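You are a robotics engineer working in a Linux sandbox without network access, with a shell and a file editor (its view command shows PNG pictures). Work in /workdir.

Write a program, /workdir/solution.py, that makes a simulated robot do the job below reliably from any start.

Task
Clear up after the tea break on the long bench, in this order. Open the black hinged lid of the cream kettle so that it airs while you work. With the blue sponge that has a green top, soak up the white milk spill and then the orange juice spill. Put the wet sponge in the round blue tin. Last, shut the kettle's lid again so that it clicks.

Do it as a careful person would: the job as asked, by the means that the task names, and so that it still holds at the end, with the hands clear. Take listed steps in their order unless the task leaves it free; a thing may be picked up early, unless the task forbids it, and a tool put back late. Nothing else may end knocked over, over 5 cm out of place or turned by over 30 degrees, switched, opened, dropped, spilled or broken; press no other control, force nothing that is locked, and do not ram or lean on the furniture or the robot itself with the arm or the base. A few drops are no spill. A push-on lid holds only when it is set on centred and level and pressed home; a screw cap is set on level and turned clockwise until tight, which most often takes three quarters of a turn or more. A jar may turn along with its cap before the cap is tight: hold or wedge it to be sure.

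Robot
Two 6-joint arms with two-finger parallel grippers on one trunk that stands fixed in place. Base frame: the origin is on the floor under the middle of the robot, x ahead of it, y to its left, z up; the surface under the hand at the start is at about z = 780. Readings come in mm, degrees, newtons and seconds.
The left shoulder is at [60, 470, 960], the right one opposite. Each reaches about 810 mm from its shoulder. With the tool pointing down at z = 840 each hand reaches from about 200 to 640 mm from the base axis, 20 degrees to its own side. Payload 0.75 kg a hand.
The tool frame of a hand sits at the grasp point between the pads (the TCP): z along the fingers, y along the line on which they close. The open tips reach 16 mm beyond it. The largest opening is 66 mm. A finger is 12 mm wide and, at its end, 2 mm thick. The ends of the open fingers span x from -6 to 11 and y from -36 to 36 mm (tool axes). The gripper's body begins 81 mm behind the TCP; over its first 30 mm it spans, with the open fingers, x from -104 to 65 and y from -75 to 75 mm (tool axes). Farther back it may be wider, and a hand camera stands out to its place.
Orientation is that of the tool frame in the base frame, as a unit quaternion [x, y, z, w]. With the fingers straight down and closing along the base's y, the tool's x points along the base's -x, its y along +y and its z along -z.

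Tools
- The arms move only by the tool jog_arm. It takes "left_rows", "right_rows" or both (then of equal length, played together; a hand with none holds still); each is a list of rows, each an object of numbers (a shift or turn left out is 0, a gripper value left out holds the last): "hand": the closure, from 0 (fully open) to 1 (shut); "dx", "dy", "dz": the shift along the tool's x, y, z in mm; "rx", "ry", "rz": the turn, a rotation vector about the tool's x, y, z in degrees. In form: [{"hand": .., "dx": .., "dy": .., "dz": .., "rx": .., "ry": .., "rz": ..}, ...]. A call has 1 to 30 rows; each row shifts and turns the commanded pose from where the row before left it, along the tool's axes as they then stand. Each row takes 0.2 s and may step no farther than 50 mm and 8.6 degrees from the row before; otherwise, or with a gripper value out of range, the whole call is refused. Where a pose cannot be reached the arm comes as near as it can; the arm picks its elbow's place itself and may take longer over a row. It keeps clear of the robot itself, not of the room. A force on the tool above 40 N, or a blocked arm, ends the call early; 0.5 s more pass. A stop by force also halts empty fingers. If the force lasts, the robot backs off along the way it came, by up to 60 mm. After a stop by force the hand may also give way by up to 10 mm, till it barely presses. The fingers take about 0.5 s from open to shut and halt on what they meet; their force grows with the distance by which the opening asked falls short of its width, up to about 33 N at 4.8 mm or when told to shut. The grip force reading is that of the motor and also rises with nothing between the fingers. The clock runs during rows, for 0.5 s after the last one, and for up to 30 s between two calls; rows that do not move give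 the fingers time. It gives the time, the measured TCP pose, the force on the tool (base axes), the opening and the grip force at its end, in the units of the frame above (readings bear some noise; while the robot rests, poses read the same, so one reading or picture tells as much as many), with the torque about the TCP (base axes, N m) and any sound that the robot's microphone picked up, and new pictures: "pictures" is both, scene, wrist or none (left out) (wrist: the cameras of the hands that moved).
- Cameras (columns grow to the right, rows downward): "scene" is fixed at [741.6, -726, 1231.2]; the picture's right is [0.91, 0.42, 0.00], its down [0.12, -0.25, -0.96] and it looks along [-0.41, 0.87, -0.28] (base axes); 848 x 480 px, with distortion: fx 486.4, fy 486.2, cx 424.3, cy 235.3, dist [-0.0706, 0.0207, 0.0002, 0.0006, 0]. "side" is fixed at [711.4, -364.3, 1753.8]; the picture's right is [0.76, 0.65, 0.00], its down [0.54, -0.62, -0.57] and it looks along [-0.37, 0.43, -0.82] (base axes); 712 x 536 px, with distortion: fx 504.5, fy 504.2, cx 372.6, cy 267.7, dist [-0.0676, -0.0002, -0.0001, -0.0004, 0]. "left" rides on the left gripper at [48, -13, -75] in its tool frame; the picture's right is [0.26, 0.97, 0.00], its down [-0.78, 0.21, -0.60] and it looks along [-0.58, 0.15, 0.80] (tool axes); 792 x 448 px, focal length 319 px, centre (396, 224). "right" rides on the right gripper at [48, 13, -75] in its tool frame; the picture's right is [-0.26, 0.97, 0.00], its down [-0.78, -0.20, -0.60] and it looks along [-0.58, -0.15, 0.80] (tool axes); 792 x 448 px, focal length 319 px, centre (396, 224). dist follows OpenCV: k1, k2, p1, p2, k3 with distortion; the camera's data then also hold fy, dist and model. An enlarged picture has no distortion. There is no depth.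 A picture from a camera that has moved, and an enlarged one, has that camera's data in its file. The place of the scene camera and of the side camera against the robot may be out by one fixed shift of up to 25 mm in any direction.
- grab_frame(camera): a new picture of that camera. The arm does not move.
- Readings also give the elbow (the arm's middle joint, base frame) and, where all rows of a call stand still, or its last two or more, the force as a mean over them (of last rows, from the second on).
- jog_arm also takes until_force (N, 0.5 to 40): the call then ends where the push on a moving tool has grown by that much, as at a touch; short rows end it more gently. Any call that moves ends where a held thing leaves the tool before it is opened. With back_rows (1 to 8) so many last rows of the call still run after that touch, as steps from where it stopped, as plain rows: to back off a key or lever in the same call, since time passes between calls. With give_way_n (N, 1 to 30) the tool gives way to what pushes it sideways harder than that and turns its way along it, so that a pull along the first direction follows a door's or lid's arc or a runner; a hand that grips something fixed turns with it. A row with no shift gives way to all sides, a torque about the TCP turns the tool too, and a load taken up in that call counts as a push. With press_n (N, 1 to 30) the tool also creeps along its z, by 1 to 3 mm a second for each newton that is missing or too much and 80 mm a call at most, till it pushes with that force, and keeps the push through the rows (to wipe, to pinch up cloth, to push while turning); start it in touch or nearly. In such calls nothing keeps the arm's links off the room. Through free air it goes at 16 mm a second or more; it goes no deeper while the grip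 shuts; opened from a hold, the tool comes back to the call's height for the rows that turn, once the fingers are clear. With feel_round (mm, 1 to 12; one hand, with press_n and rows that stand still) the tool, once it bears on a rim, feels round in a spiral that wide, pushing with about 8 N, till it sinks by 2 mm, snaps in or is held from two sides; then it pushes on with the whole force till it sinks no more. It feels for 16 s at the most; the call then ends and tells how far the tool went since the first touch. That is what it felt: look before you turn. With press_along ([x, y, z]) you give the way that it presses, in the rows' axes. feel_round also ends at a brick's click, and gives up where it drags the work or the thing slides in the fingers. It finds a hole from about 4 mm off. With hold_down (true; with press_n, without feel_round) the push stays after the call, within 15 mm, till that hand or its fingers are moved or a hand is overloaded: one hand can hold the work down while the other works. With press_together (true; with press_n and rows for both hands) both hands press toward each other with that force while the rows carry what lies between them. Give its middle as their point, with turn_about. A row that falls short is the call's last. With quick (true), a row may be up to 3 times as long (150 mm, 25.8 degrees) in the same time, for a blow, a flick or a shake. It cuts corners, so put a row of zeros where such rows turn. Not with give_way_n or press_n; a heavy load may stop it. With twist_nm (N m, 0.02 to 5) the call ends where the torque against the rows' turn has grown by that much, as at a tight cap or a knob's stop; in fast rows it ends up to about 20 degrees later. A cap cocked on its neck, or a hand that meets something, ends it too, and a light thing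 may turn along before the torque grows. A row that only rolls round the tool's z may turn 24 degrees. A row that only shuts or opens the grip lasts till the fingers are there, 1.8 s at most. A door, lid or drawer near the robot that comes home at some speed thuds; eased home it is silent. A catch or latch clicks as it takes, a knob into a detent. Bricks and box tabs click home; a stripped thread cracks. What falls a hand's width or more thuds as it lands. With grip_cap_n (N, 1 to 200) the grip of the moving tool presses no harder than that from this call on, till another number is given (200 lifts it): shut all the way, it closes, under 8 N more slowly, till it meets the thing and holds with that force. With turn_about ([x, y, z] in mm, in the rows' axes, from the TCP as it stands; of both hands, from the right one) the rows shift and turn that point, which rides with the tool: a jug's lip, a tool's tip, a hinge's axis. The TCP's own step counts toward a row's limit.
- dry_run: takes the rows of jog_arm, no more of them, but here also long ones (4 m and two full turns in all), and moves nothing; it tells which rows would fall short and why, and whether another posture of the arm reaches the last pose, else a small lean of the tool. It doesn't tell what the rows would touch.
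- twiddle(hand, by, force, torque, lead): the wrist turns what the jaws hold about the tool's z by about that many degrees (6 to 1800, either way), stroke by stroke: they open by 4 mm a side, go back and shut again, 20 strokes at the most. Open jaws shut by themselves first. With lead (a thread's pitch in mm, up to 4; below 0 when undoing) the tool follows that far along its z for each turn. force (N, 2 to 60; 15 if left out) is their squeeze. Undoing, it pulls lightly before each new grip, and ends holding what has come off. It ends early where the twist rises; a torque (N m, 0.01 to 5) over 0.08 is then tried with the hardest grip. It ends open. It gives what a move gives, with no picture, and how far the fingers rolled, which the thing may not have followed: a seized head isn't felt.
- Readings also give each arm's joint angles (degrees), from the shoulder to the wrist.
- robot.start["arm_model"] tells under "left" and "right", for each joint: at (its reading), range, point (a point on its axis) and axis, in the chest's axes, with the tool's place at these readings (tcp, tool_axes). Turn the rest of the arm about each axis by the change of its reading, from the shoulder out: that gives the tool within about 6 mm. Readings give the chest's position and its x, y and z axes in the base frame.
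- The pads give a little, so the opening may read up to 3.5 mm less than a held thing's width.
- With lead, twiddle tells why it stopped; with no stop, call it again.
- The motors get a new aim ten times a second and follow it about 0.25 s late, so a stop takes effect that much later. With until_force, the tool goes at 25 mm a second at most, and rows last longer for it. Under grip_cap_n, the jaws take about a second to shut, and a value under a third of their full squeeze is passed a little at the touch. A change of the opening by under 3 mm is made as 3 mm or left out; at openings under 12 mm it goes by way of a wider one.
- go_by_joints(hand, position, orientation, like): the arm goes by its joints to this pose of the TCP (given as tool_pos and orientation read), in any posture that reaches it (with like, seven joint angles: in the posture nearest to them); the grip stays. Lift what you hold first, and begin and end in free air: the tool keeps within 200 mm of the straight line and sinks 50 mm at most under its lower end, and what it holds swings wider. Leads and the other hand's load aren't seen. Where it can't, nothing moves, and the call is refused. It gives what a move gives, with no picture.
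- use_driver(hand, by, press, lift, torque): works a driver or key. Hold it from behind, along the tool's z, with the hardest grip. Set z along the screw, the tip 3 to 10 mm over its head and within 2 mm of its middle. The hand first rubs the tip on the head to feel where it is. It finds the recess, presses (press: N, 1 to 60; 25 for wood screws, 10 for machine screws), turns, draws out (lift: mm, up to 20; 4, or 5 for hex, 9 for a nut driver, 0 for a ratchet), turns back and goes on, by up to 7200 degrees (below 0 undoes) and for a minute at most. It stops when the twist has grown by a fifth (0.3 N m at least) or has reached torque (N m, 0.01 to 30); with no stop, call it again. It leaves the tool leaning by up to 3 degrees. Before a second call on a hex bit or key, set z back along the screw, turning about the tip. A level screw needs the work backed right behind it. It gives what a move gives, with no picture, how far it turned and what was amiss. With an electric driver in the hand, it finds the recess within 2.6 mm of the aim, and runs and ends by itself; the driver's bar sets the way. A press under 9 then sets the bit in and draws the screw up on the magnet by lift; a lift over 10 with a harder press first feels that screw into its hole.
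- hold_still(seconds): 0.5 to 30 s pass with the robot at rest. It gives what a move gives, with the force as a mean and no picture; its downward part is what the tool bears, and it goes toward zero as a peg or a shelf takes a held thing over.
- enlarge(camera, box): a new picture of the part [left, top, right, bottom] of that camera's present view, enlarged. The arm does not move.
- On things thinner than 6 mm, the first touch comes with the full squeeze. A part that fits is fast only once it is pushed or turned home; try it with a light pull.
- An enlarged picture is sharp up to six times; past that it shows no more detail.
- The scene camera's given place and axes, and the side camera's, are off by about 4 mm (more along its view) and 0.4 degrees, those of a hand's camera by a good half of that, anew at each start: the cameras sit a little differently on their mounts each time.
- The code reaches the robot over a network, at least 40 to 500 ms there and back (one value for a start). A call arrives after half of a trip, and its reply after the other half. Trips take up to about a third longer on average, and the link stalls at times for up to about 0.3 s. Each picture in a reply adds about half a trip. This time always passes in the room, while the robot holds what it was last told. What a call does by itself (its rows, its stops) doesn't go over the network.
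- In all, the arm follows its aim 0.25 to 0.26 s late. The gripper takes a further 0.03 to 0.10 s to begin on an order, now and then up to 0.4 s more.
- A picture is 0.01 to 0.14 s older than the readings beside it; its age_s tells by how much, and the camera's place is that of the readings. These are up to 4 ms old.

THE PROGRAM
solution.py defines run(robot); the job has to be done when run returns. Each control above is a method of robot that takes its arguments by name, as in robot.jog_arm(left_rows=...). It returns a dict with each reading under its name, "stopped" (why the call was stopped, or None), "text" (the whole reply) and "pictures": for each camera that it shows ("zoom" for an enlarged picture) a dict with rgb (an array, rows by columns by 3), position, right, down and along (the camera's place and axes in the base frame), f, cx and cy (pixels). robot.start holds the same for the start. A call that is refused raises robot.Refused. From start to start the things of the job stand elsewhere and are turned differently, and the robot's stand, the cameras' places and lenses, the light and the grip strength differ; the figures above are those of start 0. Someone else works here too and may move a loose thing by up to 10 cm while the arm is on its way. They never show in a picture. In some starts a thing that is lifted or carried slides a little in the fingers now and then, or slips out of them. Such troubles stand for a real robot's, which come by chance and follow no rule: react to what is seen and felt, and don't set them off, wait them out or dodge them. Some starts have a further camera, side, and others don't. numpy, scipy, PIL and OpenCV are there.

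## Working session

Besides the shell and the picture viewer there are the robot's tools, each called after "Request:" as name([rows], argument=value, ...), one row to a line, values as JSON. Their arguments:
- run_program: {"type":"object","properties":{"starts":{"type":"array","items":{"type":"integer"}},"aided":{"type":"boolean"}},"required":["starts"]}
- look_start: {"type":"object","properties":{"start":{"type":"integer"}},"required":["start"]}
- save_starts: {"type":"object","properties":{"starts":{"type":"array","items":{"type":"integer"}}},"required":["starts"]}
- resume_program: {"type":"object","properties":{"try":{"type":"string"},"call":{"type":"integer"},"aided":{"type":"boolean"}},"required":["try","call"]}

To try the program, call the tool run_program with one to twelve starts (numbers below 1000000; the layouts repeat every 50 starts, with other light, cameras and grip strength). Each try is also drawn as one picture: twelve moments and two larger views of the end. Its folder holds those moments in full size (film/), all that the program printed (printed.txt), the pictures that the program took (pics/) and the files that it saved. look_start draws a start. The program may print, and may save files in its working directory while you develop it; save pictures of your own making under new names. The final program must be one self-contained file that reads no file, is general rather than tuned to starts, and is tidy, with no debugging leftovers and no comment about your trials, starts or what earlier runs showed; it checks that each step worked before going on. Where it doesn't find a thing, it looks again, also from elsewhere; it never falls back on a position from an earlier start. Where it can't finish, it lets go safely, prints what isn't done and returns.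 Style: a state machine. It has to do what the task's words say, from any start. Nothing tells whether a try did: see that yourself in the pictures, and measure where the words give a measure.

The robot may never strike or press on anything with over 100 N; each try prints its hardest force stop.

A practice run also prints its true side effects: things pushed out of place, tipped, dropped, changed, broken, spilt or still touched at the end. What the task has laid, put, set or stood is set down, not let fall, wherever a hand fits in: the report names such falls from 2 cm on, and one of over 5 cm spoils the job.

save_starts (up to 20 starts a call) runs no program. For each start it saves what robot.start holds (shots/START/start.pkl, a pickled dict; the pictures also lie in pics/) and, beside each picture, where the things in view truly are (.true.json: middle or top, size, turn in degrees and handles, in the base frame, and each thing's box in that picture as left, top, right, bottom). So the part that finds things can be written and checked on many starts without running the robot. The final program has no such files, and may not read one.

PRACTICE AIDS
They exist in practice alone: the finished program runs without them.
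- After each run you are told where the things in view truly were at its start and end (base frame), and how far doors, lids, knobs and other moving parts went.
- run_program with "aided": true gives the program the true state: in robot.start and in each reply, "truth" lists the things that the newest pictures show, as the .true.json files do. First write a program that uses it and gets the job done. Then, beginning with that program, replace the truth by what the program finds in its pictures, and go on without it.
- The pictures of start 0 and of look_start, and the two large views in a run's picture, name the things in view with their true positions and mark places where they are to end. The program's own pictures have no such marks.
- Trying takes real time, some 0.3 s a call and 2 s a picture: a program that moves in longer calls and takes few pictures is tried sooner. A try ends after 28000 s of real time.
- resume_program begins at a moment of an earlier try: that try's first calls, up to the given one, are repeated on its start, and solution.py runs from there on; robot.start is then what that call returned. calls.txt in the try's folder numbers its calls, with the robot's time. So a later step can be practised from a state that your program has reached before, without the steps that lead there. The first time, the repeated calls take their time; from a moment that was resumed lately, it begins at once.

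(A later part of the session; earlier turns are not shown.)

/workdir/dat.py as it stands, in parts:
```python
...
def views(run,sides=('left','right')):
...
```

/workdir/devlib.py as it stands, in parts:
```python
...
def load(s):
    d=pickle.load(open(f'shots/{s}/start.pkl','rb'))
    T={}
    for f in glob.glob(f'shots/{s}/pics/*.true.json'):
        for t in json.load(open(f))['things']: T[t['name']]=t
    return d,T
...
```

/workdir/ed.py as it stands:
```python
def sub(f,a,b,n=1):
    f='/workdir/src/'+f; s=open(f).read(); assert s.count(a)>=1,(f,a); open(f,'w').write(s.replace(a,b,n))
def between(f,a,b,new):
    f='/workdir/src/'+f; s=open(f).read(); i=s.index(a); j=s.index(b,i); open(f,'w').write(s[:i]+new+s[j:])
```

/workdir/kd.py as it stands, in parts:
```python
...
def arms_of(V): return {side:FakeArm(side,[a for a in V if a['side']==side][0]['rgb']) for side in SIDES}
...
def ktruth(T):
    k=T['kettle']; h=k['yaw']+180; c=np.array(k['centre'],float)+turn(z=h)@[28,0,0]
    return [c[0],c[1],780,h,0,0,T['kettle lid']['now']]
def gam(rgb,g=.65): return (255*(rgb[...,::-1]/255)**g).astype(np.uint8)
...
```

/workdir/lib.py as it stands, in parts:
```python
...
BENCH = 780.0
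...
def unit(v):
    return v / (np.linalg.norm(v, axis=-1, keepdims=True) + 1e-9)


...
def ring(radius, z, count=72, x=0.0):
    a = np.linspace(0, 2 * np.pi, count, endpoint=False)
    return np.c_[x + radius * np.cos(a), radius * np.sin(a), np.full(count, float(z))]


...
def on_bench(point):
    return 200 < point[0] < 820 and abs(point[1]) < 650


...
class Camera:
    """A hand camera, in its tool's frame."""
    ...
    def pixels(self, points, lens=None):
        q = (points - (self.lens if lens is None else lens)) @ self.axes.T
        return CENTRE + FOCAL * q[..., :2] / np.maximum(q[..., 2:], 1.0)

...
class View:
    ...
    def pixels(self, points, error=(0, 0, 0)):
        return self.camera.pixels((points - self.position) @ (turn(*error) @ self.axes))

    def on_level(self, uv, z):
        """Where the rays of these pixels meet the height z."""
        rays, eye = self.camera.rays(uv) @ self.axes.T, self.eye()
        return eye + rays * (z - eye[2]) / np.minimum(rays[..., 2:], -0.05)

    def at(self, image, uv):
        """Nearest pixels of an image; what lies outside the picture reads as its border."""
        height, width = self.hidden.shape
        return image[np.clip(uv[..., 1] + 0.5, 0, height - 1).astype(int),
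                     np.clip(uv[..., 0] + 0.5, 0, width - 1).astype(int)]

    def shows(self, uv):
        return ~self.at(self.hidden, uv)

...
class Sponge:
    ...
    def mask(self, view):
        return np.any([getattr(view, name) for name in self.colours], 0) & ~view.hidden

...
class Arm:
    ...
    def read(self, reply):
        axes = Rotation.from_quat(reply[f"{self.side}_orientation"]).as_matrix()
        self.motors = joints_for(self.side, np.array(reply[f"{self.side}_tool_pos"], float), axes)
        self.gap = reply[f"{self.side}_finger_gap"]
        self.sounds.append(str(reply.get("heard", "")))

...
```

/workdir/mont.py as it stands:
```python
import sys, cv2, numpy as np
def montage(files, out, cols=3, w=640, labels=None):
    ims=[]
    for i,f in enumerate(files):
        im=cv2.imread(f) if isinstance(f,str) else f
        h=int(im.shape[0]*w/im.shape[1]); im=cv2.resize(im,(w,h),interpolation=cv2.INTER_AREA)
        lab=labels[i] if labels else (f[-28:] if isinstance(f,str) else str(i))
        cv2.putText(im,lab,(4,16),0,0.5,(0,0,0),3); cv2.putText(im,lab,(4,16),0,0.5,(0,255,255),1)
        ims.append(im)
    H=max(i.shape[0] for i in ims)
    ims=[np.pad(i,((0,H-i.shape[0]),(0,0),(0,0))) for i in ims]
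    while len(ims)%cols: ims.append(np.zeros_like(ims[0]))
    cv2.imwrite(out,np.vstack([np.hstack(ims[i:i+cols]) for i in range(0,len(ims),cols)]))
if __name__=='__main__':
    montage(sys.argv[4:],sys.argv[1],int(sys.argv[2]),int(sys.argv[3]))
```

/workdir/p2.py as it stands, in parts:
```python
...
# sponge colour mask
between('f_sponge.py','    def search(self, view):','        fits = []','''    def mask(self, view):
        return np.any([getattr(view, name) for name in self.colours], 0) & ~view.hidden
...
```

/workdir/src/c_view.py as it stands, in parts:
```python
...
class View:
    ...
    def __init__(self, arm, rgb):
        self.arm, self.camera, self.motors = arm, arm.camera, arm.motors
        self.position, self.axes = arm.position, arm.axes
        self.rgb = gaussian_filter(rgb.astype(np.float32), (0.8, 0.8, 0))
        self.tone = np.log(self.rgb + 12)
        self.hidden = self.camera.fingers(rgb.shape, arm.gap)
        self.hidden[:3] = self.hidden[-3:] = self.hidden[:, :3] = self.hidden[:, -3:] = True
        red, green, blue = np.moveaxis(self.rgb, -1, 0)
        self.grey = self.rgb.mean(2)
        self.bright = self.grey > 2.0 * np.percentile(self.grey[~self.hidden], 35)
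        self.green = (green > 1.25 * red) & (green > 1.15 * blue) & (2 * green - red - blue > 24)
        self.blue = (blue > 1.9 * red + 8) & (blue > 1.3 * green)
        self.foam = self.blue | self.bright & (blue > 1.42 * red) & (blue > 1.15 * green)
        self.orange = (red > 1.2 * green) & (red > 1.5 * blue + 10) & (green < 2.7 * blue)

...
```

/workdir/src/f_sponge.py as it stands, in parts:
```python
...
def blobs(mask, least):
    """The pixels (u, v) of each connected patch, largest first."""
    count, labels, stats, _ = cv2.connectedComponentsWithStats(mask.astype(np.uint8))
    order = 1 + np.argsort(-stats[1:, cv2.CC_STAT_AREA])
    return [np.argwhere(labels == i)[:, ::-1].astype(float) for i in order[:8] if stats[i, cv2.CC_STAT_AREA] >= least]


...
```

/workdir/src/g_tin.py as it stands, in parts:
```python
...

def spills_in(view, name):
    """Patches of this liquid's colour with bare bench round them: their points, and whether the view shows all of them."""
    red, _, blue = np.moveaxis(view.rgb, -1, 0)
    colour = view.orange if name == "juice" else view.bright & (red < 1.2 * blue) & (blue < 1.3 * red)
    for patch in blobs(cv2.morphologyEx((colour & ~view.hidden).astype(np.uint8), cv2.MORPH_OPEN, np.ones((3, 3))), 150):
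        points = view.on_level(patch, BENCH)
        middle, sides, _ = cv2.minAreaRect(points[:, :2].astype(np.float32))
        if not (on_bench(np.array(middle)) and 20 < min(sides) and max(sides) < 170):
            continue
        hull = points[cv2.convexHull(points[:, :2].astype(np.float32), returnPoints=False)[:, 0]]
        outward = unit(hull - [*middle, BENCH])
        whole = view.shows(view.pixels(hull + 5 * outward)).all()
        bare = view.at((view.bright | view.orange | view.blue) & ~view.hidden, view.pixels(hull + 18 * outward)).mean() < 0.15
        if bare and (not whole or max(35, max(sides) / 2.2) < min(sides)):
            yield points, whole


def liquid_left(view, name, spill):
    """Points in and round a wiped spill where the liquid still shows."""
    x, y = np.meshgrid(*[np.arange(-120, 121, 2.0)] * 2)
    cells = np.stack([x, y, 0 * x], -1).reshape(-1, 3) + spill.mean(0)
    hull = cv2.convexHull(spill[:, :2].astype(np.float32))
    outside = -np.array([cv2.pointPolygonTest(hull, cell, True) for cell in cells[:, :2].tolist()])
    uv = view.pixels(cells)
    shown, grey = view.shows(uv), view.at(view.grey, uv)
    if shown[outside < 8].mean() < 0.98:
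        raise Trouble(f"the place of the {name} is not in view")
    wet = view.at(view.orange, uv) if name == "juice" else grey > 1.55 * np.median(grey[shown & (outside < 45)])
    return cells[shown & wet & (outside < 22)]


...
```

```bash
cd /workdir && cat t39.py t34.py kd.py dat.py n.sh smoke.py t35.py; ls runs | tail -40
```

```text
from kd import *
import sys
ims=[]
for a in sys.argv[1:]:
    run,ids=a.split(':'); V=views('runs/'+run); A=arms_of(V)
    for i in map(int,ids.split(',')):
        v=[v for v in V if v['i']==i][0]; view=A[v['side']].view(v); im=gam(v['rgb'],.7).copy()
        for name in('milk','juice'):
            for p,whole in spills_in(view,name):
                uv=view.pixels(p); cv2.polylines(im,[cv2.convexHull(np.int32(uv))],True,(0,0,255) if whole else (255,0,255),1); print(run,i,name,whole,p.mean(0),cv2.minAreaRect(p[:,:2].astype(np.float32))[1])
        ims.append(im)
while len(ims)%2: ims.append(ims[0]*0)
cv2.imwrite('v/a.png',np.vstack([np.hstack(ims[k:k+2]) for k in range(0,len(ims),2)]))
import pickle,sys,numpy as np,cv2
ims=[]
for a in sys.argv[1:]:
    run,ids=a.split(':'); log=pickle.load(open(f'runs/{run}/log.pkl','rb'))
    for i in map(int,ids.split(',')):
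        while 'pictures' not in log[i][1]: i-=1
        im=(255*(list(log[i][2]['pictures'].values())[0]['rgb'][...,::-1]/255)**.6).astype(np.uint8).copy()
        cv2.putText(im,f'{run[4:]} {i}',(8,24),0,.8,(0,0,255),2); ims.append(cv2.resize(im,(528,299)))
while len(ims)%3: ims.append(ims[0]*0)
cv2.imwrite('v/a.png',np.vstack([np.hstack(ims[k:k+3]) for k in range(0,len(ims),3)]))
from lib import *
from dat import *
from mont import montage
from devlib import load
np.set_printoptions(precision=1,suppress=True,linewidth=200)
class FakeArm:
    def __init__(s,side,rgb): s.side=side; s.camera=Camera(side); s.camera.calibrate(rgb); s.offsets=np.zeros(6)
    joints=property(lambda s:s.motors+s.offsets); position=property(lambda s:pose_of(s.side,s.joints)[0]); axes=property(lambda s:pose_of(s.side,s.joints)[1])
    def view(s,v): s.motors=joints_for(s.side,v['p'],v['R']); s.gap=v['gap']; return View(s,v['rgb'])
def arms_of(V): return {side:FakeArm(side,[a for a in V if a['side']==side][0]['rgb']) for side in SIDES}
def sview(s,side):
    d,T=load(s); rgb=d['pictures'][side]['rgb']
    return FakeArm(side,rgb).view(dict(rgb=rgb,p=np.array(d[side+'_tool_pos']),R=Rot.from_quat(d[side+'_orientation']).as_matrix(),gap=66)),rgb,T
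def ktruth(T):
    k=T['kettle']; h=k['yaw']+180; c=np.array(k['centre'],float)+turn(z=h)@[28,0,0]
    return [c[0],c[1],780,h,0,0,T['kettle lid']['now']]
def gam(rgb,g=.65): return (255*(rgb[...,::-1]/255)**g).astype(np.uint8)
def draw(f,rgb,zoom=1):
    im=cv2.resize(gam(rgb),None,fx=zoom,fy=zoom,interpolation=cv2.INTER_CUBIC)
    pts,mv,n,t,found,w=f.edges(3); uv=t-found[:,None]*n
    for a,b,c in zip(uv,found,w):
        cv2.circle(im,np.int32((a+.5)*zoom*16-8),12,(0,255,0) if abs(b)<1.3 and c>.5 else (0,0,255),-1,cv2.LINE_AA,4)
    return im
def crop(im,f,zoom,size=200):
    u,v=(f.pixels(np.array([[0,0,30.]]))[0]*zoom).astype(int); im=np.pad(im,((2000,2000),(2000,2000),(0,0))); s=size*zoom//2
    return im[v+2000-s:v+2000+s,u+2000-s:u+2000+s]
import pickle, glob, numpy as np
from scipy.spatial.transform import Rotation as Rot
def things(o):
    tr=o.get('truth')
    if isinstance(tr,dict): tr=tr.get('things',tr)
    return {t['name']:t for t in tr or []}
def views(run,sides=('left','right')):
    "hand pictures of a Dev log: dict(i, side, rgb, p, R, gap, q, T)"
    log=pickle.load(open(f'{run}/log.pkl','rb')); last={}; T={}; out=[]
    for i,(n,k,o) in enumerate(log):
        last.update({a:b for a,b in o.items() if a.startswith(('left_','right_'))}); T={**T,**things(o)}
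        for s in sides:
            if s in o.get('pictures',{}):
                out.append(dict(i=i,side=s,rgb=o['pictures'][s]['rgb'],p=np.array(last[s+'_tool_pos']),R=Rot.from_quat(last[s+'_orientation']).as_matrix(),gap=last[s+'_finger_gap'],q=last[s+'_joint angles'],T=T,pic=o['pictures'][s],run=run))
    return out
#!/bin/bash
# n.sh run pattern [width]
grep -v " cal " runs/$1/notes.txt | grep -E "$2" | sed 's/; the commanded.*one//; s/ (the readings are from after the stop)//' | cut -c1-${3:-140}
"replays a recorded run's replies (whatever the program asks), to catch plain coding errors"
import sys, pickle, runpy, os, tempfile
log=pickle.load(open(sys.argv[1]+'/log.pkl','rb'))
class End(BaseException): pass
class R:
    Refused=type('Refused',(Exception,),{})
    start=log[0][2]; i=0
    def jog_arm(s,**k):
        pic='pictures' in k
        j=s.i+1
        side='left' if 'left_rows' in k else 'right'
        if pic:
            while j<len(log) and side not in log[j][2].get('pictures',{}): j+=1
        elif j<len(log) and 'pictures' in log[j][1]: j-=1
        if j>=len(log): raise End
        s.i=j; return log[j][2]
ns=runpy.run_path('solution.py'); os.chdir(tempfile.mkdtemp())
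try: ns['run'](R())
except End: print('log ended')
print(open('notes.txt').read()[:1500] if os.path.exists('notes.txt') else '')
from kd import *
import sys
run,side,a,b=sys.argv[1],sys.argv[2],int(sys.argv[3]),int(sys.argv[4]); log=pickle.load(open(f'runs/{run}/log.pkl','rb'))
for i in range(a,b):
    n,k,o=log[i]
    if side+'_rows' not in k or 'pictures' in k: continue
    R=Rot.from_quat(o[side+'_orientation']).as_matrix(); T=things(o)
    print(i,len(k[side+'_rows']),np.array(o[side+'_tool_pos']),joints_for(side,np.array(o[side+'_tool_pos']),R),o[side+'_finger_gap'],T.get('sponge',{}).get('centre',''))
031_start18
031_start25
031_start3
031_start31
031_start34
031_start36
031_start37
031_start9
032_start1
032_start10
032_start11
032_start15
032_start16
032_start19
032_start20
032_start37
032_start4
032_start5
032_start6
032_start8
033_start18
033_start25
033_start3
033_start31
033_start34
033_start9
034_start18
034_start25
034_start3
034_start9
035_start50
035_start51
035_start56
035_start61
035_start64
035_start66
035_start71
035_start78
035_start80
035_start88
```

```bash
cd /workdir && export OMP_NUM_THREADS=1 && python t39.py 035_start80:31,33,35 035_start88:33,36,38 2>&1 | tail -20; ./n.sh 035_start80 "stock|corner" ; ./n.sh 035_start88 "stock|corner"
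```

```text
035_start80 31 juice True [486.9 -31.1 780. ] (86.37117767333984, 79.99066925048828)
Traceback (most recent call last):
  File "/workdir/t39.py", line 7, in <module>
    v=[v for v in V if v['i']==i][0]; view=A[v['side']].view(v); im=gam(v['rgb'],.7).copy()
      ~~~~~~~~~~~~~~~~~~~~~~~~~~~^^^
IndexError: list index out of range
[31] 72s stock l {juice: [77, 359]} T [216 16] S [-90 561] C None 
[31] 72s corner [80 515 0] 
[34] 82s stock r {juice: [100, 385], milk: [-5, 233]} T [216 16] S [-90 561] C [80 515] 
[35] 84s stock l {juice: [90, 376], milk: [-112, 687]} T [236 37] S [-78 572] C [91 529] 
[35] 84s corner [87 530 0] 
[33] 72s stock l {juice: [86, 382]} T [232 21] S [-96 466] C None 
[33] 72s corner [88 532 0] 
[36] 80s stock r {juice: [102, 378]} T [261 18] S [-77 477] C [102 533] 
[38] 89s stock r {juice: [101, 379]} T [260 22] S [-76 477] C [102 535] 
[40] 95s stock r {juice: [101, 380]} T [259 21] S [-75 476] C [102 534] 
[42] 100s stock r {juice: [102, 381]} T [259 22] S [-76 477] C [102 535] 
[44] 110s stock r {juice: [102, 384], milk: [-5, 234]} T [259 22] S [-80 472] C [102 535] 
[46] 116s stock l {juice: [100, 384], milk: [-6, 234]} T [259 23] S [-76 462] C [99 536] 
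[46] 116s corner [98 541 0] 
```

```bash
cd /workdir && export OMP_NUM_THREADS=1 && python t39.py 035_start80:31,34,35 035_start88:33,36,38,40,42 2>&1 | tail -20
```

```text
035_start80 31 juice True [486.9 -31.1 780. ] (86.37117767333984, 79.99066925048828)
035_start80 34 milk False [ 259.1 -261.9  780. ] (75.77783966064453, 168.5316162109375)
035_start80 34 milk True [ 422.7 -111.   780. ] (95.66614532470703, 82.24288940429688)
035_start80 34 milk False [248.8   5.1 780. ] (124.292724609375, 98.80439758300781)
035_start80 34 juice True [534.6  40.1 780. ] (77.21588897705078, 94.20854949951172)
035_start80 35 milk True [288.2 296.3 780. ] (47.75685501098633, 62.890464782714844)
035_start80 35 juice True [486.  -29.9 780. ] (78.16463470458984, 87.63961791992188)
035_start88 33 juice True [464.1  86.1 780. ] (73.31876373291016, 88.75245666503906)
035_start88 36 milk False [ 520.9 -638.6  780. ] (84.97110748291016, 159.6804962158203)
035_start88 36 milk False [ 337.2 -297.3  780. ] (113.55245208740234, 60.23909378051758)
035_start88 36 milk False [ 230.4 -422.6  780. ] (38.54754638671875, 68.43019104003906)
035_start88 36 juice True [476.5 108.3 780. ] (95.3495101928711, 81.27494049072266)
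035_start88 38 milk False [ 637.6 -624.9  780. ] (23.431894302368164, 63.9974365234375)
```

View /workdir/v/a.png

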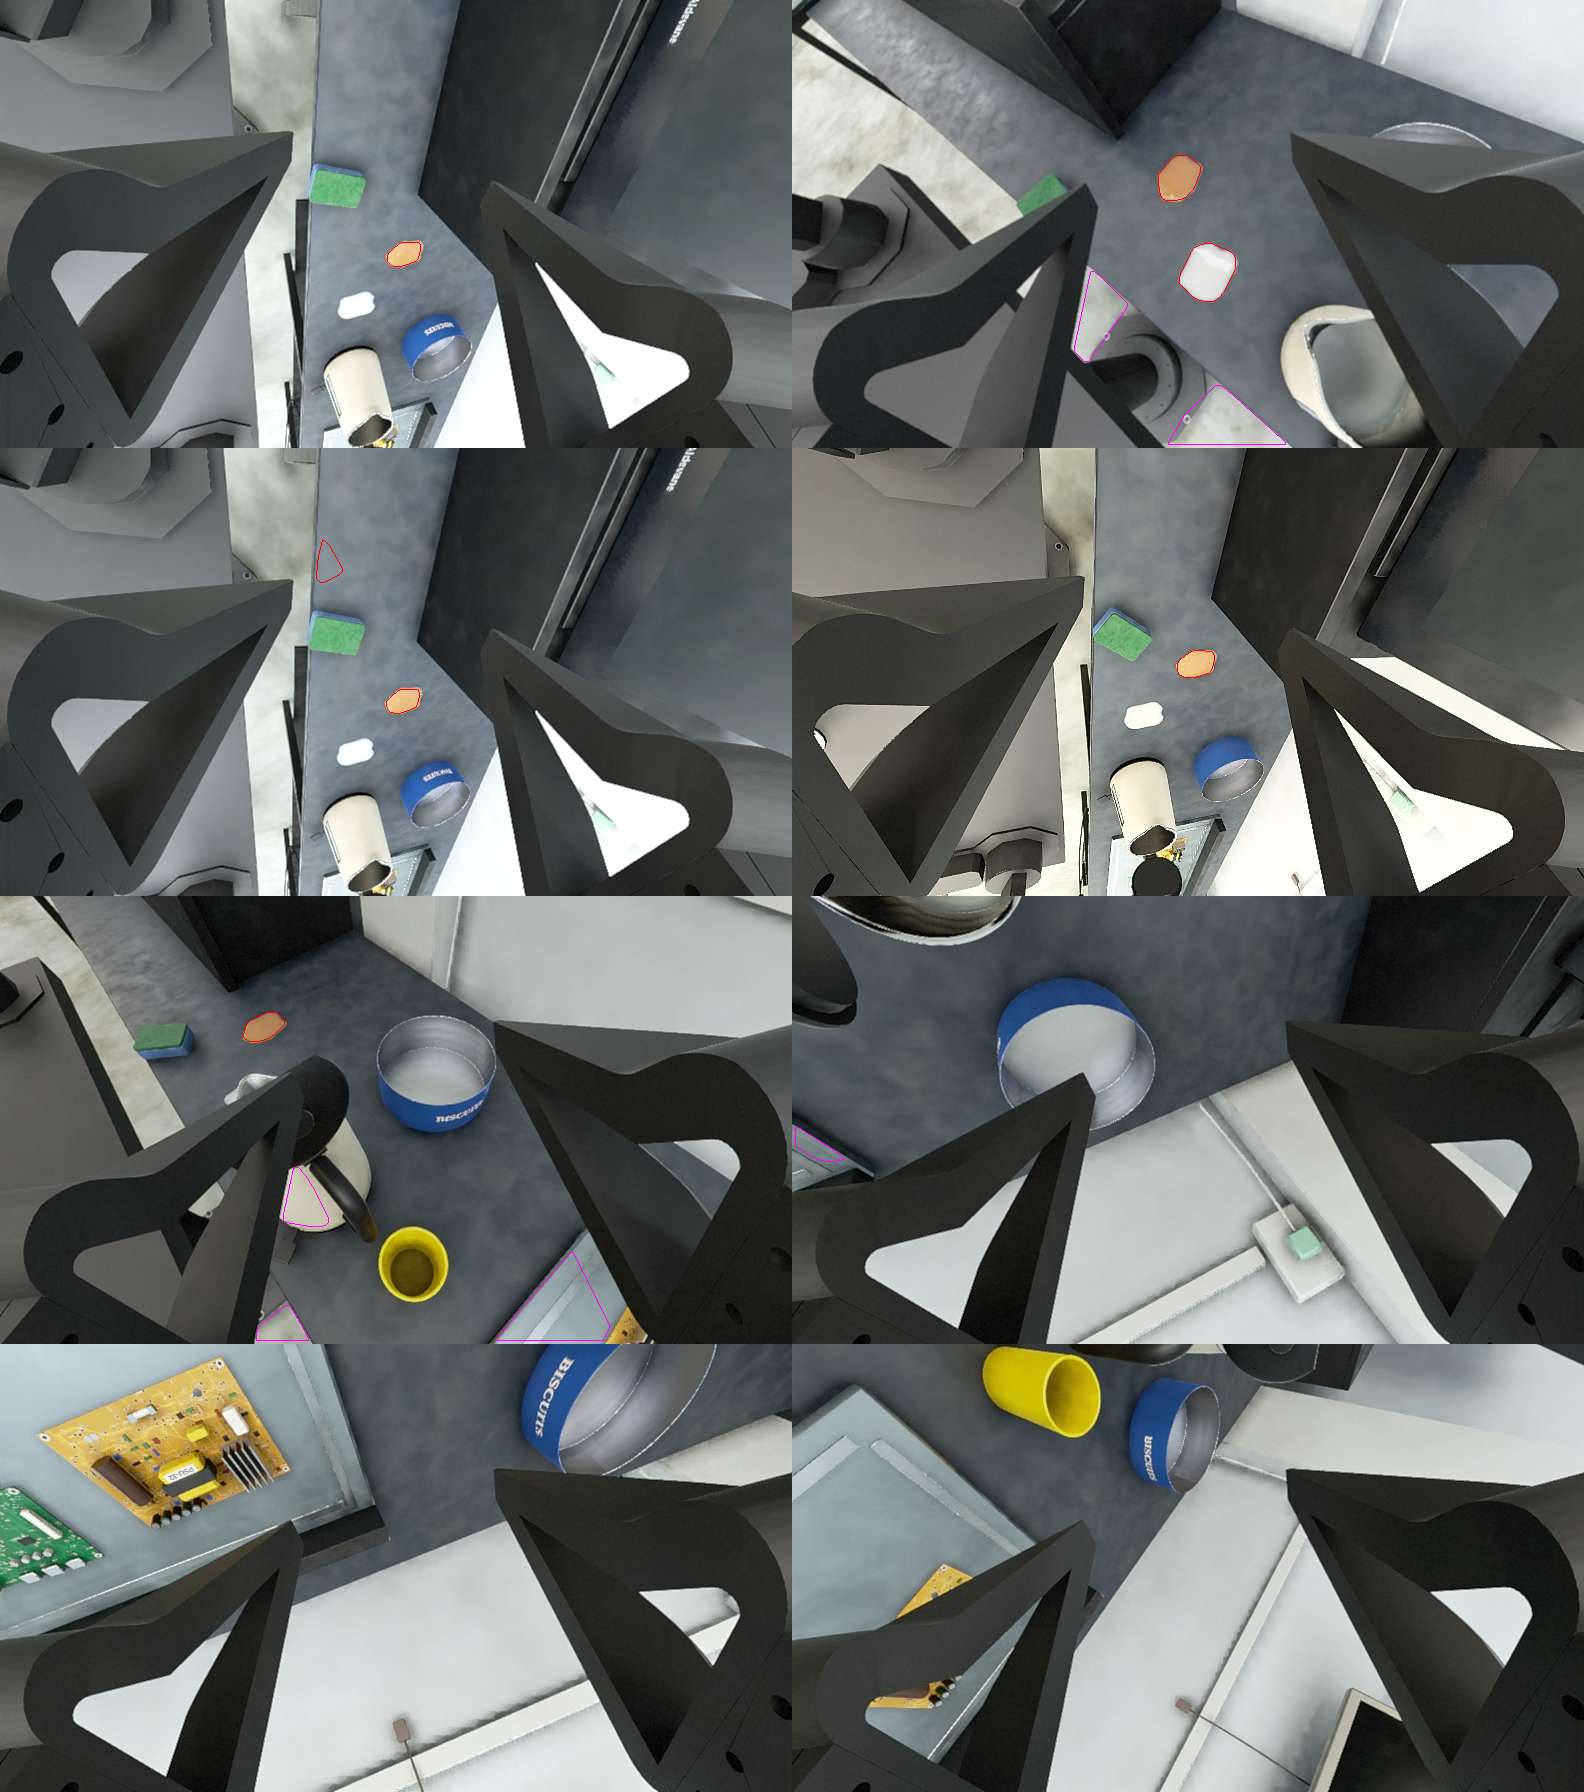

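```bash
cd /workdir && export OMP_NUM_THREADS=1 && cat > t40.py <<'E'
# collect survey views (unscreened as in the job, roughly) from all logs
from kd import *
import re,glob,os
out=[]
for run in sorted(glob.glob('runs/02[6-9]_*')+glob.glob('runs/03*')):
    if not os.path.exists(run+'/notes.txt') or not os.path.exists(run+'/log.pkl'): continue
    ids=[int(m.group(1)) for m in re.finditer(r'\[(\d+)\] \d+s stock',open(run+'/notes.txt').read())]
    if not ids: continue
    V=views(run); 
    try: A=arms_of(V)
    except Exception as e: continue
    T=V[-1]['T']
    for v in V:
        if v['i'] in ids:
            out.append(dict(run=run,i=v['i'],side=v['side'],rgb=v['rgb'],p=v['p'],R=v['R'],gap=v['gap'],lens=A[v['side']].camera.lens,T=v['T']))
print(len(out),len({o['run'] for o in out})); print(out[-1]['T'].keys()); 
for k,t in out[-1]['T'].items():
    if 'milk' in k or 'juice' in k or 'spill' in k: print(t)
pickle.dump(out,open('survey.pkl','wb'))
E
time python t40.py
```

```text
111 34
dict_keys(['kettle lid', 'sponge', 'biscuit tin', 'kettle', 'old television', 'kettle switch', 'yellow pot', 'power board', 'timing board', 'television chassis'])
real	0m27.632s
user	0m23.413s
sys	0m3.548s
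```

```bash
cd /workdir && export OMP_NUM_THREADS=1 && cat > t41.py <<'E'
from kd import *
S=pickle.load(open('survey.pkl','rb'))
class FA(FakeArm):
    def __init__(s,side,lens): s.side=side; s.camera=Camera(side); s.camera.lens=lens; s.offsets=np.zeros(6)
def allblobs(mask, least):
    count, labels, stats, _ = cv2.connectedComponentsWithStats(mask.astype(np.uint8))
    return [np.argwhere(labels == i)[:, ::-1].astype(float) for i in range(1,count) if stats[i, cv2.CC_STAT_AREA] >= least]
rows=[]
for v in S:
    view=FA(v['side'],v['lens']).view(v); K=np.array(ktruth(v['T'])[:3]) if 'kettle' in v['T'] else None
    red,_,blue=np.moveaxis(view.rgb,-1,0); base=np.percentile(view.grey[~view.hidden],35)
    for f in (2,3):
        colour=(view.grey>f*base)&(red<1.2*blue)&(blue<1.3*red)&~view.hidden
        for patch in allblobs(cv2.morphologyEx(colour.astype(np.uint8),cv2.MORPH_OPEN,np.ones((3,3))),150):
            points=view.on_level(patch,BENCH); middle,sides,_=cv2.minAreaRect(points[:,:2].astype(np.float32))
            if not(on_bench(np.array(middle)) and 20<min(sides) and max(sides)<170): continue
            hull=points[cv2.convexHull(points[:,:2].astype(np.float32),returnPoints=False)[:,0]]; outward=unit(hull-[*middle,BENCH])
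            whole=view.shows(view.pixels(hull+5*outward)).all()
            uv=view.pixels(hull+14*outward); uv=uv[view.shows(uv)]
            if len(uv)<3: continue
            around=view.at(view.grey,uv); inside=np.median(view.at(view.grey,patch))
            rel=np.array(middle)-K[:2]; true=np.linalg.norm(rel-[0,230])<75
            rows.append((true,whole,f,inside/np.percentile(around,90),np.percentile(around,90)/np.percentile(around,10),inside/base,inside,min(sides),max(sides),len(patch)/cv2.contourArea(cv2.convexHull(np.int32(patch))),rel,v['run'][5:],v['i']))
pickle.dump(rows,open('spillrows.pkl','wb'))
for f in (2,3):
  for true in (1,0):
    for whole in (1,0):
        r=np.array([x[3:10] for x in rows if x[0]==true and x[1]==whole and x[2]==f])
        print('f',f,'true',true,'whole',whole,len(r)); 
        if len(r): print(np.array2string(np.percentile(r,[0,10,50,90,100],axis=0).T,precision=2))
E
time python t41.py
```

```text
f 2 true 1 whole 1 56
[[  1.77   1.93   2.29   2.7    2.86]
 [  1.08   1.14   1.24   1.35   1.4 ]
 [  2.3    2.8    3.39   3.92   4.83]
 [170.32 190.57 216.84 246.41 254.4 ]
 [ 74.07  79.1   82.28  87.8   97.23]
 [ 89.79  92.64  96.05  99.92 103.01]
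 [  0.81   1.     1.     1.02   1.03]]
f 2 true 1 whole 0 20
[[  1.6    1.89   2.29   2.68   2.8 ]
 [  1.07   1.13   1.22   1.29   1.35]
 [  2.56   2.62   3.43   4.14   5.16]
 [154.95 170.71 218.38 250.78 252.89]
 [ 21.19  47.26  80.3   85.61  97.09]
 [ 50.08  84.18  92.48 106.43 168.63]
 [  0.74   0.81   1.01   1.02   1.02]]
f 2 true 0 whole 1 50
[[  0.71   0.95   1.08   1.35   4.27]
 [  1.04   1.08   1.54   2.71   6.7 ]
 [  2.03   2.04   2.13   2.95   3.67]
 [ 76.09 105.82 119.45 191.76 234.06]
 [ 21.02  24.31  47.48  92.8  159.11]
 [ 28.68  39.17  73.91 151.41 161.61]
 [  0.54   0.73   0.92   1.01   1.06]]
f 2 true 0 whole 0 67
[[  0.51   1.01   1.58   2.82   3.96]
 [  1.05   1.11   2.08   7.68  25.08]
 [  2.05   2.09   2.65   3.33   3.7 ]
 [ 78.62 104.54 169.06 217.82 254.54]
 [ 20.9   23.43  53.73  92.5  134.46]
 [ 36.07  53.2  115.5  157.24 168.53]
 [  0.44   0.76   0.97   1.03   1.1 ]]
f 3 true 1 whole 1 56
[[  1.06   1.95   2.34   2.73   2.89]
 [  1.07   1.14   1.25   1.35   3.89]
 [  3.05   3.22   3.54   4.62   5.45]
 [171.1  191.36 218.12 247.47 253.3 ]
 [ 29.32  71.85  76.13  84.67  90.14]
 [ 45.85  87.07  90.71  96.45  98.69]
 [  0.81   0.99   1.     1.03   1.07]]
f 3 true 1 whole 0 19
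[[  1.92   2.     2.34   2.69   2.85]
 [  1.11   1.14   1.19   1.31   1.34]
 [  3.07   3.41   4.03   5.19   5.28]
 [158.25 175.69 218.04 246.72 254.14]
 [ 26.7   48.8   74.84  82.63  95.46]
 [ 70.19  78.89  83.5   93.68  97.02]
 [  0.77   0.99   1.01   1.01   1.02]]
f 3 true 0 whole 1 68
[[  0.62   1.03   1.1    2.17   4.39]
 [  1.06   1.11   2.6    3.72  13.77]
 [  3.02   3.06   3.19   3.67   4.54]
 [ 90.31 152.97 185.58 229.56 254.48]
 [ 20.3   25.16  40.58  98.7  153.33]
 [ 30.78  53.5   89.54 154.86 169.99]
 [  0.32   0.53   0.96   1.05   1.1 ]]
f 3 true 0 whole 0 46
[[  1.02   1.04   1.24   2.2    3.92]
 [  1.06   1.51   2.58   8.95  15.51]
 [  3.06   3.11   3.25   3.51   4.08]
 [154.03 161.3  191.59 224.42 243.24]
 [ 20.85  22.43  38.1   70.43 151.47]
 [ 40.71  52.61  86.52 145.64 165.12]
 [  0.29   0.77   0.93   1.03   1.08]]
real	0m9.475s
user	0m9.125s
sys	0m0.435s
```

```bash
cd /workdir && python - <<'E'
import pickle,numpy as np
np.set_printoptions(precision=2,suppress=True)
rows=pickle.load(open('spillrows.pkl','rb'))
for x in rows:
    if x[2]==2 and not x[0] and x[3]>1.4 and x[4]<2.0: print(x[1],np.array(x[3:10]),x[10].round(),x[11],x[12])
print()
for x in rows:
    if x[2]==2 and x[0] and (x[3]<1.85 or x[9]<.9): print(x[1],np.array(x[3:10]),x[10].round(),x[11],x[12])
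E
```

```text
False [  2.12   1.77   2.58 211.19  84.06 118.81   0.97] [316. 171.] 029_start14 36
False [  2.12   1.65   2.56 199.48  31.46 144.67   0.96] [356. 202.] 029_start36 32
False [  1.46   1.77   3.04 209.79  65.95 134.32   0.65] [-78. -22.] 031_start25 6
False [  2.08   1.76   3.17 182.69  24.15 115.5    1.02] [-123.  434.] 031_start3 2
False [  1.97   1.75   3.16 178.    24.04 115.23   1.02] [-124.  433.] 031_start3 3
False [  3.4    1.11   3.34 201.19  62.7  150.15   0.44] [64. 48.] 031_start31 4
True [  1.57   1.82   2.95 177.72 107.56 147.75   0.97] [255.   5.] 031_start31 4
False [  3.01   1.34   2.66 195.46  53.34  58.51   1.1 ] [ 179. -377.] 031_start9 6
False [  2.51   1.25   3.08 169.06 101.02 143.24   1.01] [260. 138.] 032_start10 37
False [  1.45   1.38   2.6  254.54  35.   110.89   1.03] [ 444. -259.] 032_start15 35
False [  1.67   1.67   2.81 150.96  39.84  98.15   0.95] [-146.  352.] 032_start20 31
False [  1.66   1.61   2.84 143.26  39.82  98.32   0.95] [-147.  353.] 032_start20 32
False [  1.63   1.93   2.36 162.24  70.77 134.1    0.86] [-176.  682.] 032_start4 30
False [  1.92   1.71   3.32 160.38  24.22  68.4    1.02] [-104.  737.] 032_start6 32
True [  1.86   1.29   3.59 234.06  75.32  91.26   1.01] [  9. 313.] 032_start6 34
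False [  1.86   1.54   2.75 173.03 111.74 147.04   0.93] [478. -28.] 035_start51 34
False [  2.82   1.76   2.78 151.77  22.17 118.84   1.  ] [-118.  345.] 035_start61 35
False [  2.33   1.37   3.09 171.9   70.52 158.66   1.01] [277. 143.] 035_start64 32
False [  3.43   1.78   2.85 158.7   56.28 164.28   1.02] [51. 14.] 035_start64 32
False [  1.98   1.28   2.45 169.24  70.73 146.14   0.99] [-155.  651.] 035_start71 37
False [  1.89   1.11   2.81 178.06  75.78 168.53   0.93] [-163.  103.] 035_start80 34
False [  3.96   1.76   2.74 137.17  84.97 159.68   1.01] [ 134. -345.] 035_start88 36
False [  2.15   1.07   2.78 139.11  38.55  68.43   0.99] [-143. -115.] 035_start88 36

True [  2.57   1.15   3.38 189.34  76.67  96.52   0.81] [  5. 216.] 029_start14 41
True [  1.77   1.35   2.72 254.4   88.17  99.99   1.02] [ 22. 187.] 031_start34 3
False [  2.64   1.19   3.41 213.38  56.33  86.52   0.81] [ 12. 224.] 031_start9 2
False [  1.6    1.24   3.13 191.63  97.09 168.63   0.74] [ 23. 295.] 035_start56 32
False [  2.     1.27   3.81 231.41  93.19 168.15   0.8 ] [ 22. 293.] 035_start56 36
```

```bash
cd /workdir && for r in runs/035_* runs/032_* runs/029_*; do echo -n "${r:5} "; grep -E "stock" $r/notes.txt | sed -E 's/.*stock (.) /\1/; s/ T .*//; s/juice: /J/; s/milk: /M/; s/, / /g' | tr '\n' ' '; grep residue $r/notes.txt | awk '{printf " r%s",$4}'; echo; done | cut -c1-230
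```

```text
035_start50 l{M[-20 224] J[88 376]} l{M[-9 232] J[98 382]} r{M[-10 238] J[98 382]} l{M[-8 238] J[97 387]}  r0 r0
035_start51 l{} r{M[-6 232] J[100 382]} l{M[-5 232] J[100 385]}  r0 r0
035_start56 l{} r{M[-1 243] J[109 394]} l{M[0 243] J[110 394]}  r138 r0 r0
035_start61 l{} r{M[-10 236] J[96 388]} l{M[5 241] J[104 398]}  r0 r0
035_start64 l{M[-67 754] J[83 390]} r{M[-8 238] J[95 391]} l{M[-9 241] J[81 400]}  r0 r0
035_start66 l{J[96 392]} r{J[100 389] M[-7 237]} l{J[98 388] M[-8 237]}  r0 r0
035_start71 l{M[4 239] J[106 393]} l{M[2 234] J[106 387]}  r0 r0
035_start78 l{M[-45 222]} r{M[-6 236] J[100 389]} l{M[-11 239] J[96 390]}  r0 r0
035_start80 l{J[77 359]} r{J[100 385] M[-5 233]} l{J[90 376] M[-112 687]}  r304 r1085
035_start88 l{J[86 382]} r{J[102 378]} r{J[101 379]} r{J[101 380]} r{J[102 381]} r{J[102 384] M[-5 234]} l{J[100 384] M[-6 234]}  r0 r0
032_start1 l{M[-33 212]} r{M[-7 235] J[96 388]} l{M[-7 235] J[104 388]}  r0 r0
032_start10 l{J[81 430]} r{J[95 423] M[25 948]} l{J[89 427] M[-15 273]}  r0 r0
032_start11 l{M[-20 234] J[85 385]} l{M[-21 235] J[84 386]} l{M[-18 233] J[87 384]} r{M[-10 232] J[95 384]} l{M[-10 232] J[95 384]}  r0 r0
032_start15 l{} r{M[-9 237]} l{M[-4 234] J[109 381]} l{M[-3 234] J[110 380]}  r0 r0
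032_start16 l{J[103 387]} r{J[99 389] M[-4 236]} l{J[95 389] M[-8 238]}  r0 r0
032_start19 l{M[-28 236] J[78 387]} l{M[-27 239] J[80 389]}  r0 r0
032_start20 l{M[-22 235] J[82 387]} l{M[-22 240] J[82 392]}  r0 r0
032_start37 l{J[84 424]} r{J[88 418] M[-19 265]} l{J[98 422] M[-8 268]}  r0 r0
032_start4 l{M[-28 293] J[77 447]} l{M[-26 295] J[79 447]}  r0 r0
032_start5 l{M[-22 247] J[85 399]} r{M[-12 238] J[96 391]} l{M[-16 239] J[89 391]}  r0 r0
032_start6 l{} l{M[-12 351] J[99 491]} l{M[-23 333] J[85 485]}  r0 r0
032_start8 l{M[3 686]} r{M[-7 260] J[99 411]} l{M[-7 260] J[99 412]}  r0 r0
029_start14 l{} l{J[75 392]} l{J[75 392]} l{J[96 390]} r{J[93 394] M[-13 250]} l{J[97 391] M[-13 250]}  r0 r0
029_start22 l{J[98 396]} r{J[88 387] M[-18 235]} l{J[82 395] M[-11 241]}  r0 r0
029_start36 l{} l{M[-34 249] J[72 400]} l{M[-51 423] J[55 575]} l{M[-51 406] J[55 558]}  r0 r0
029_start37 l{M[-37 268] J[70 424]} l{M[-26 270] J[89 422]}  r44 r0 r0
```

```bash
cd /workdir && export OMP_NUM_THREADS=1 && git status 2>/dev/null | head -1; cp -r src src_035 && cat > p4.py <<'E'
from ed import *
sub('f_sponge.py','for i in order[:8] if','for i in order if')
between('g_tin.py','def spills_in','def liquid_left','''def spills_in(view, name):
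    """Patches of this liquid's colour that have even, bare bench round them: their points, and whether all of them shows."""
    red, _, blue = np.moveaxis(view.rgb, -1, 0)
    white = (red < 1.2 * blue) & (blue < 1.3 * red)
    colours = [view.orange] if name == "juice" else [white & (view.grey > times * view.gloom) for times in (2, 3)]
    for colour in colours:
        for patch in blobs(cv2.morphologyEx((colour & ~view.hidden).astype(np.uint8), cv2.MORPH_OPEN, np.ones((3, 3))), 150):
            points = view.on_level(patch, BENCH)
            middle, sides, _ = cv2.minAreaRect(points[:, :2].astype(np.float32))
            if not (on_bench(np.array(middle)) and 20 < min(sides) and max(sides) < 150):
                continue
            hull = points[cv2.convexHull(points[:, :2].astype(np.float32), returnPoints=False)[:, 0]]
            outward = unit(hull - [*middle, BENCH])
            whole = view.shows(view.pixels(hull + 5 * outward)).all()
            around = view.pixels(hull + 14 * outward)
            around = around[view.shows(around)]
            if len(around) < 3 or whole and min(sides) < max(35, max(sides) / 2.2):
                continue
            dim, light = np.percentile(view.at(view.grey, around), [10, 90])
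            if light < 1.6 * dim and np.median(view.at(view.grey, patch)) > (1.5 if name == "milk" else 1.1) * light:
                yield points, whole


''')
sub('c_view.py','''        self.bright = self.grey > 2.0 * np.percentile(self.grey[~self.hidden], 35)
''','''        self.gloom = np.percentile(self.grey[~self.hidden], 35)
        self.bright = self.grey > 2.0 * self.gloom
''')
E
PYTHONPATH=. python p4.py && ./build.sh && cat > t42.py <<'E'
from kd import *
S=pickle.load(open('survey.pkl','rb'))
class FA(FakeArm):
    def __init__(s,side,lens): s.side=side; s.camera=Camera(side); s.camera.lens=lens; s.offsets=np.zeros(6)
from collections import Counter
C=Counter(); ims=[]
for v in S:
    view=FA(v['side'],v['lens']).view(v); K=np.array(ktruth(v['T'])[:3])
    for name,off in (('milk',[-5,250]),('juice',[100,400])):
        got=False
        for p,whole in spills_in(view,name):
            rel=(p.mean(0)-K)[:2]; true=np.linalg.norm(rel-off)<95; C[name,'true' if true else 'false','whole' if whole else 'part']+=1; got|=true
            if not true and whole: print('FALSE',name,v['run'],v['i'],rel)
        uv=view.pixels(K+[*off,0]+ring(75,0,12))
        if view.shows(uv).all() and not got:
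            print('missed',name,v['run'],v['i']); im=gam(v['rgb'],.7).copy(); cv2.polylines(im,[np.int32(uv)],True,(0,0,255)); ims.append(cv2.resize(im,(528,299)))
print(C)
while len(ims)%3: ims.append(ims[0]*0)
cv2.imwrite('v/a.png',np.vstack([np.hstack(ims[k:k+3]) for k in range(0,len(ims),3)]))
E
time python t42.py
```

```text
FALSE milk runs/031_start37 6 [10.4 20.8]
FALSE juice runs/031_start37 6 [125.5 244.5]
missed milk runs/032_start10 37
FALSE milk runs/035_start80 31 [-54.2 157.1]
missed milk runs/035_start80 31
FALSE milk runs/035_start80 35 [-55.2 159.3]
missed milk runs/035_start80 35
missed juice runs/035_start88 36
Counter({('milk', 'true', 'whole'): 112, ('juice', 'true', 'whole'): 85, ('milk', 'true', 'part'): 37, ('juice', 'true', 'part'): 16, ('milk', 'false', 'part'): 6, ('milk', 'false', 'whole'): 3, ('juice', 'false', 'whole'): 1})
real	0m9.114s
user	0m8.601s
sys	0m0.495s
```

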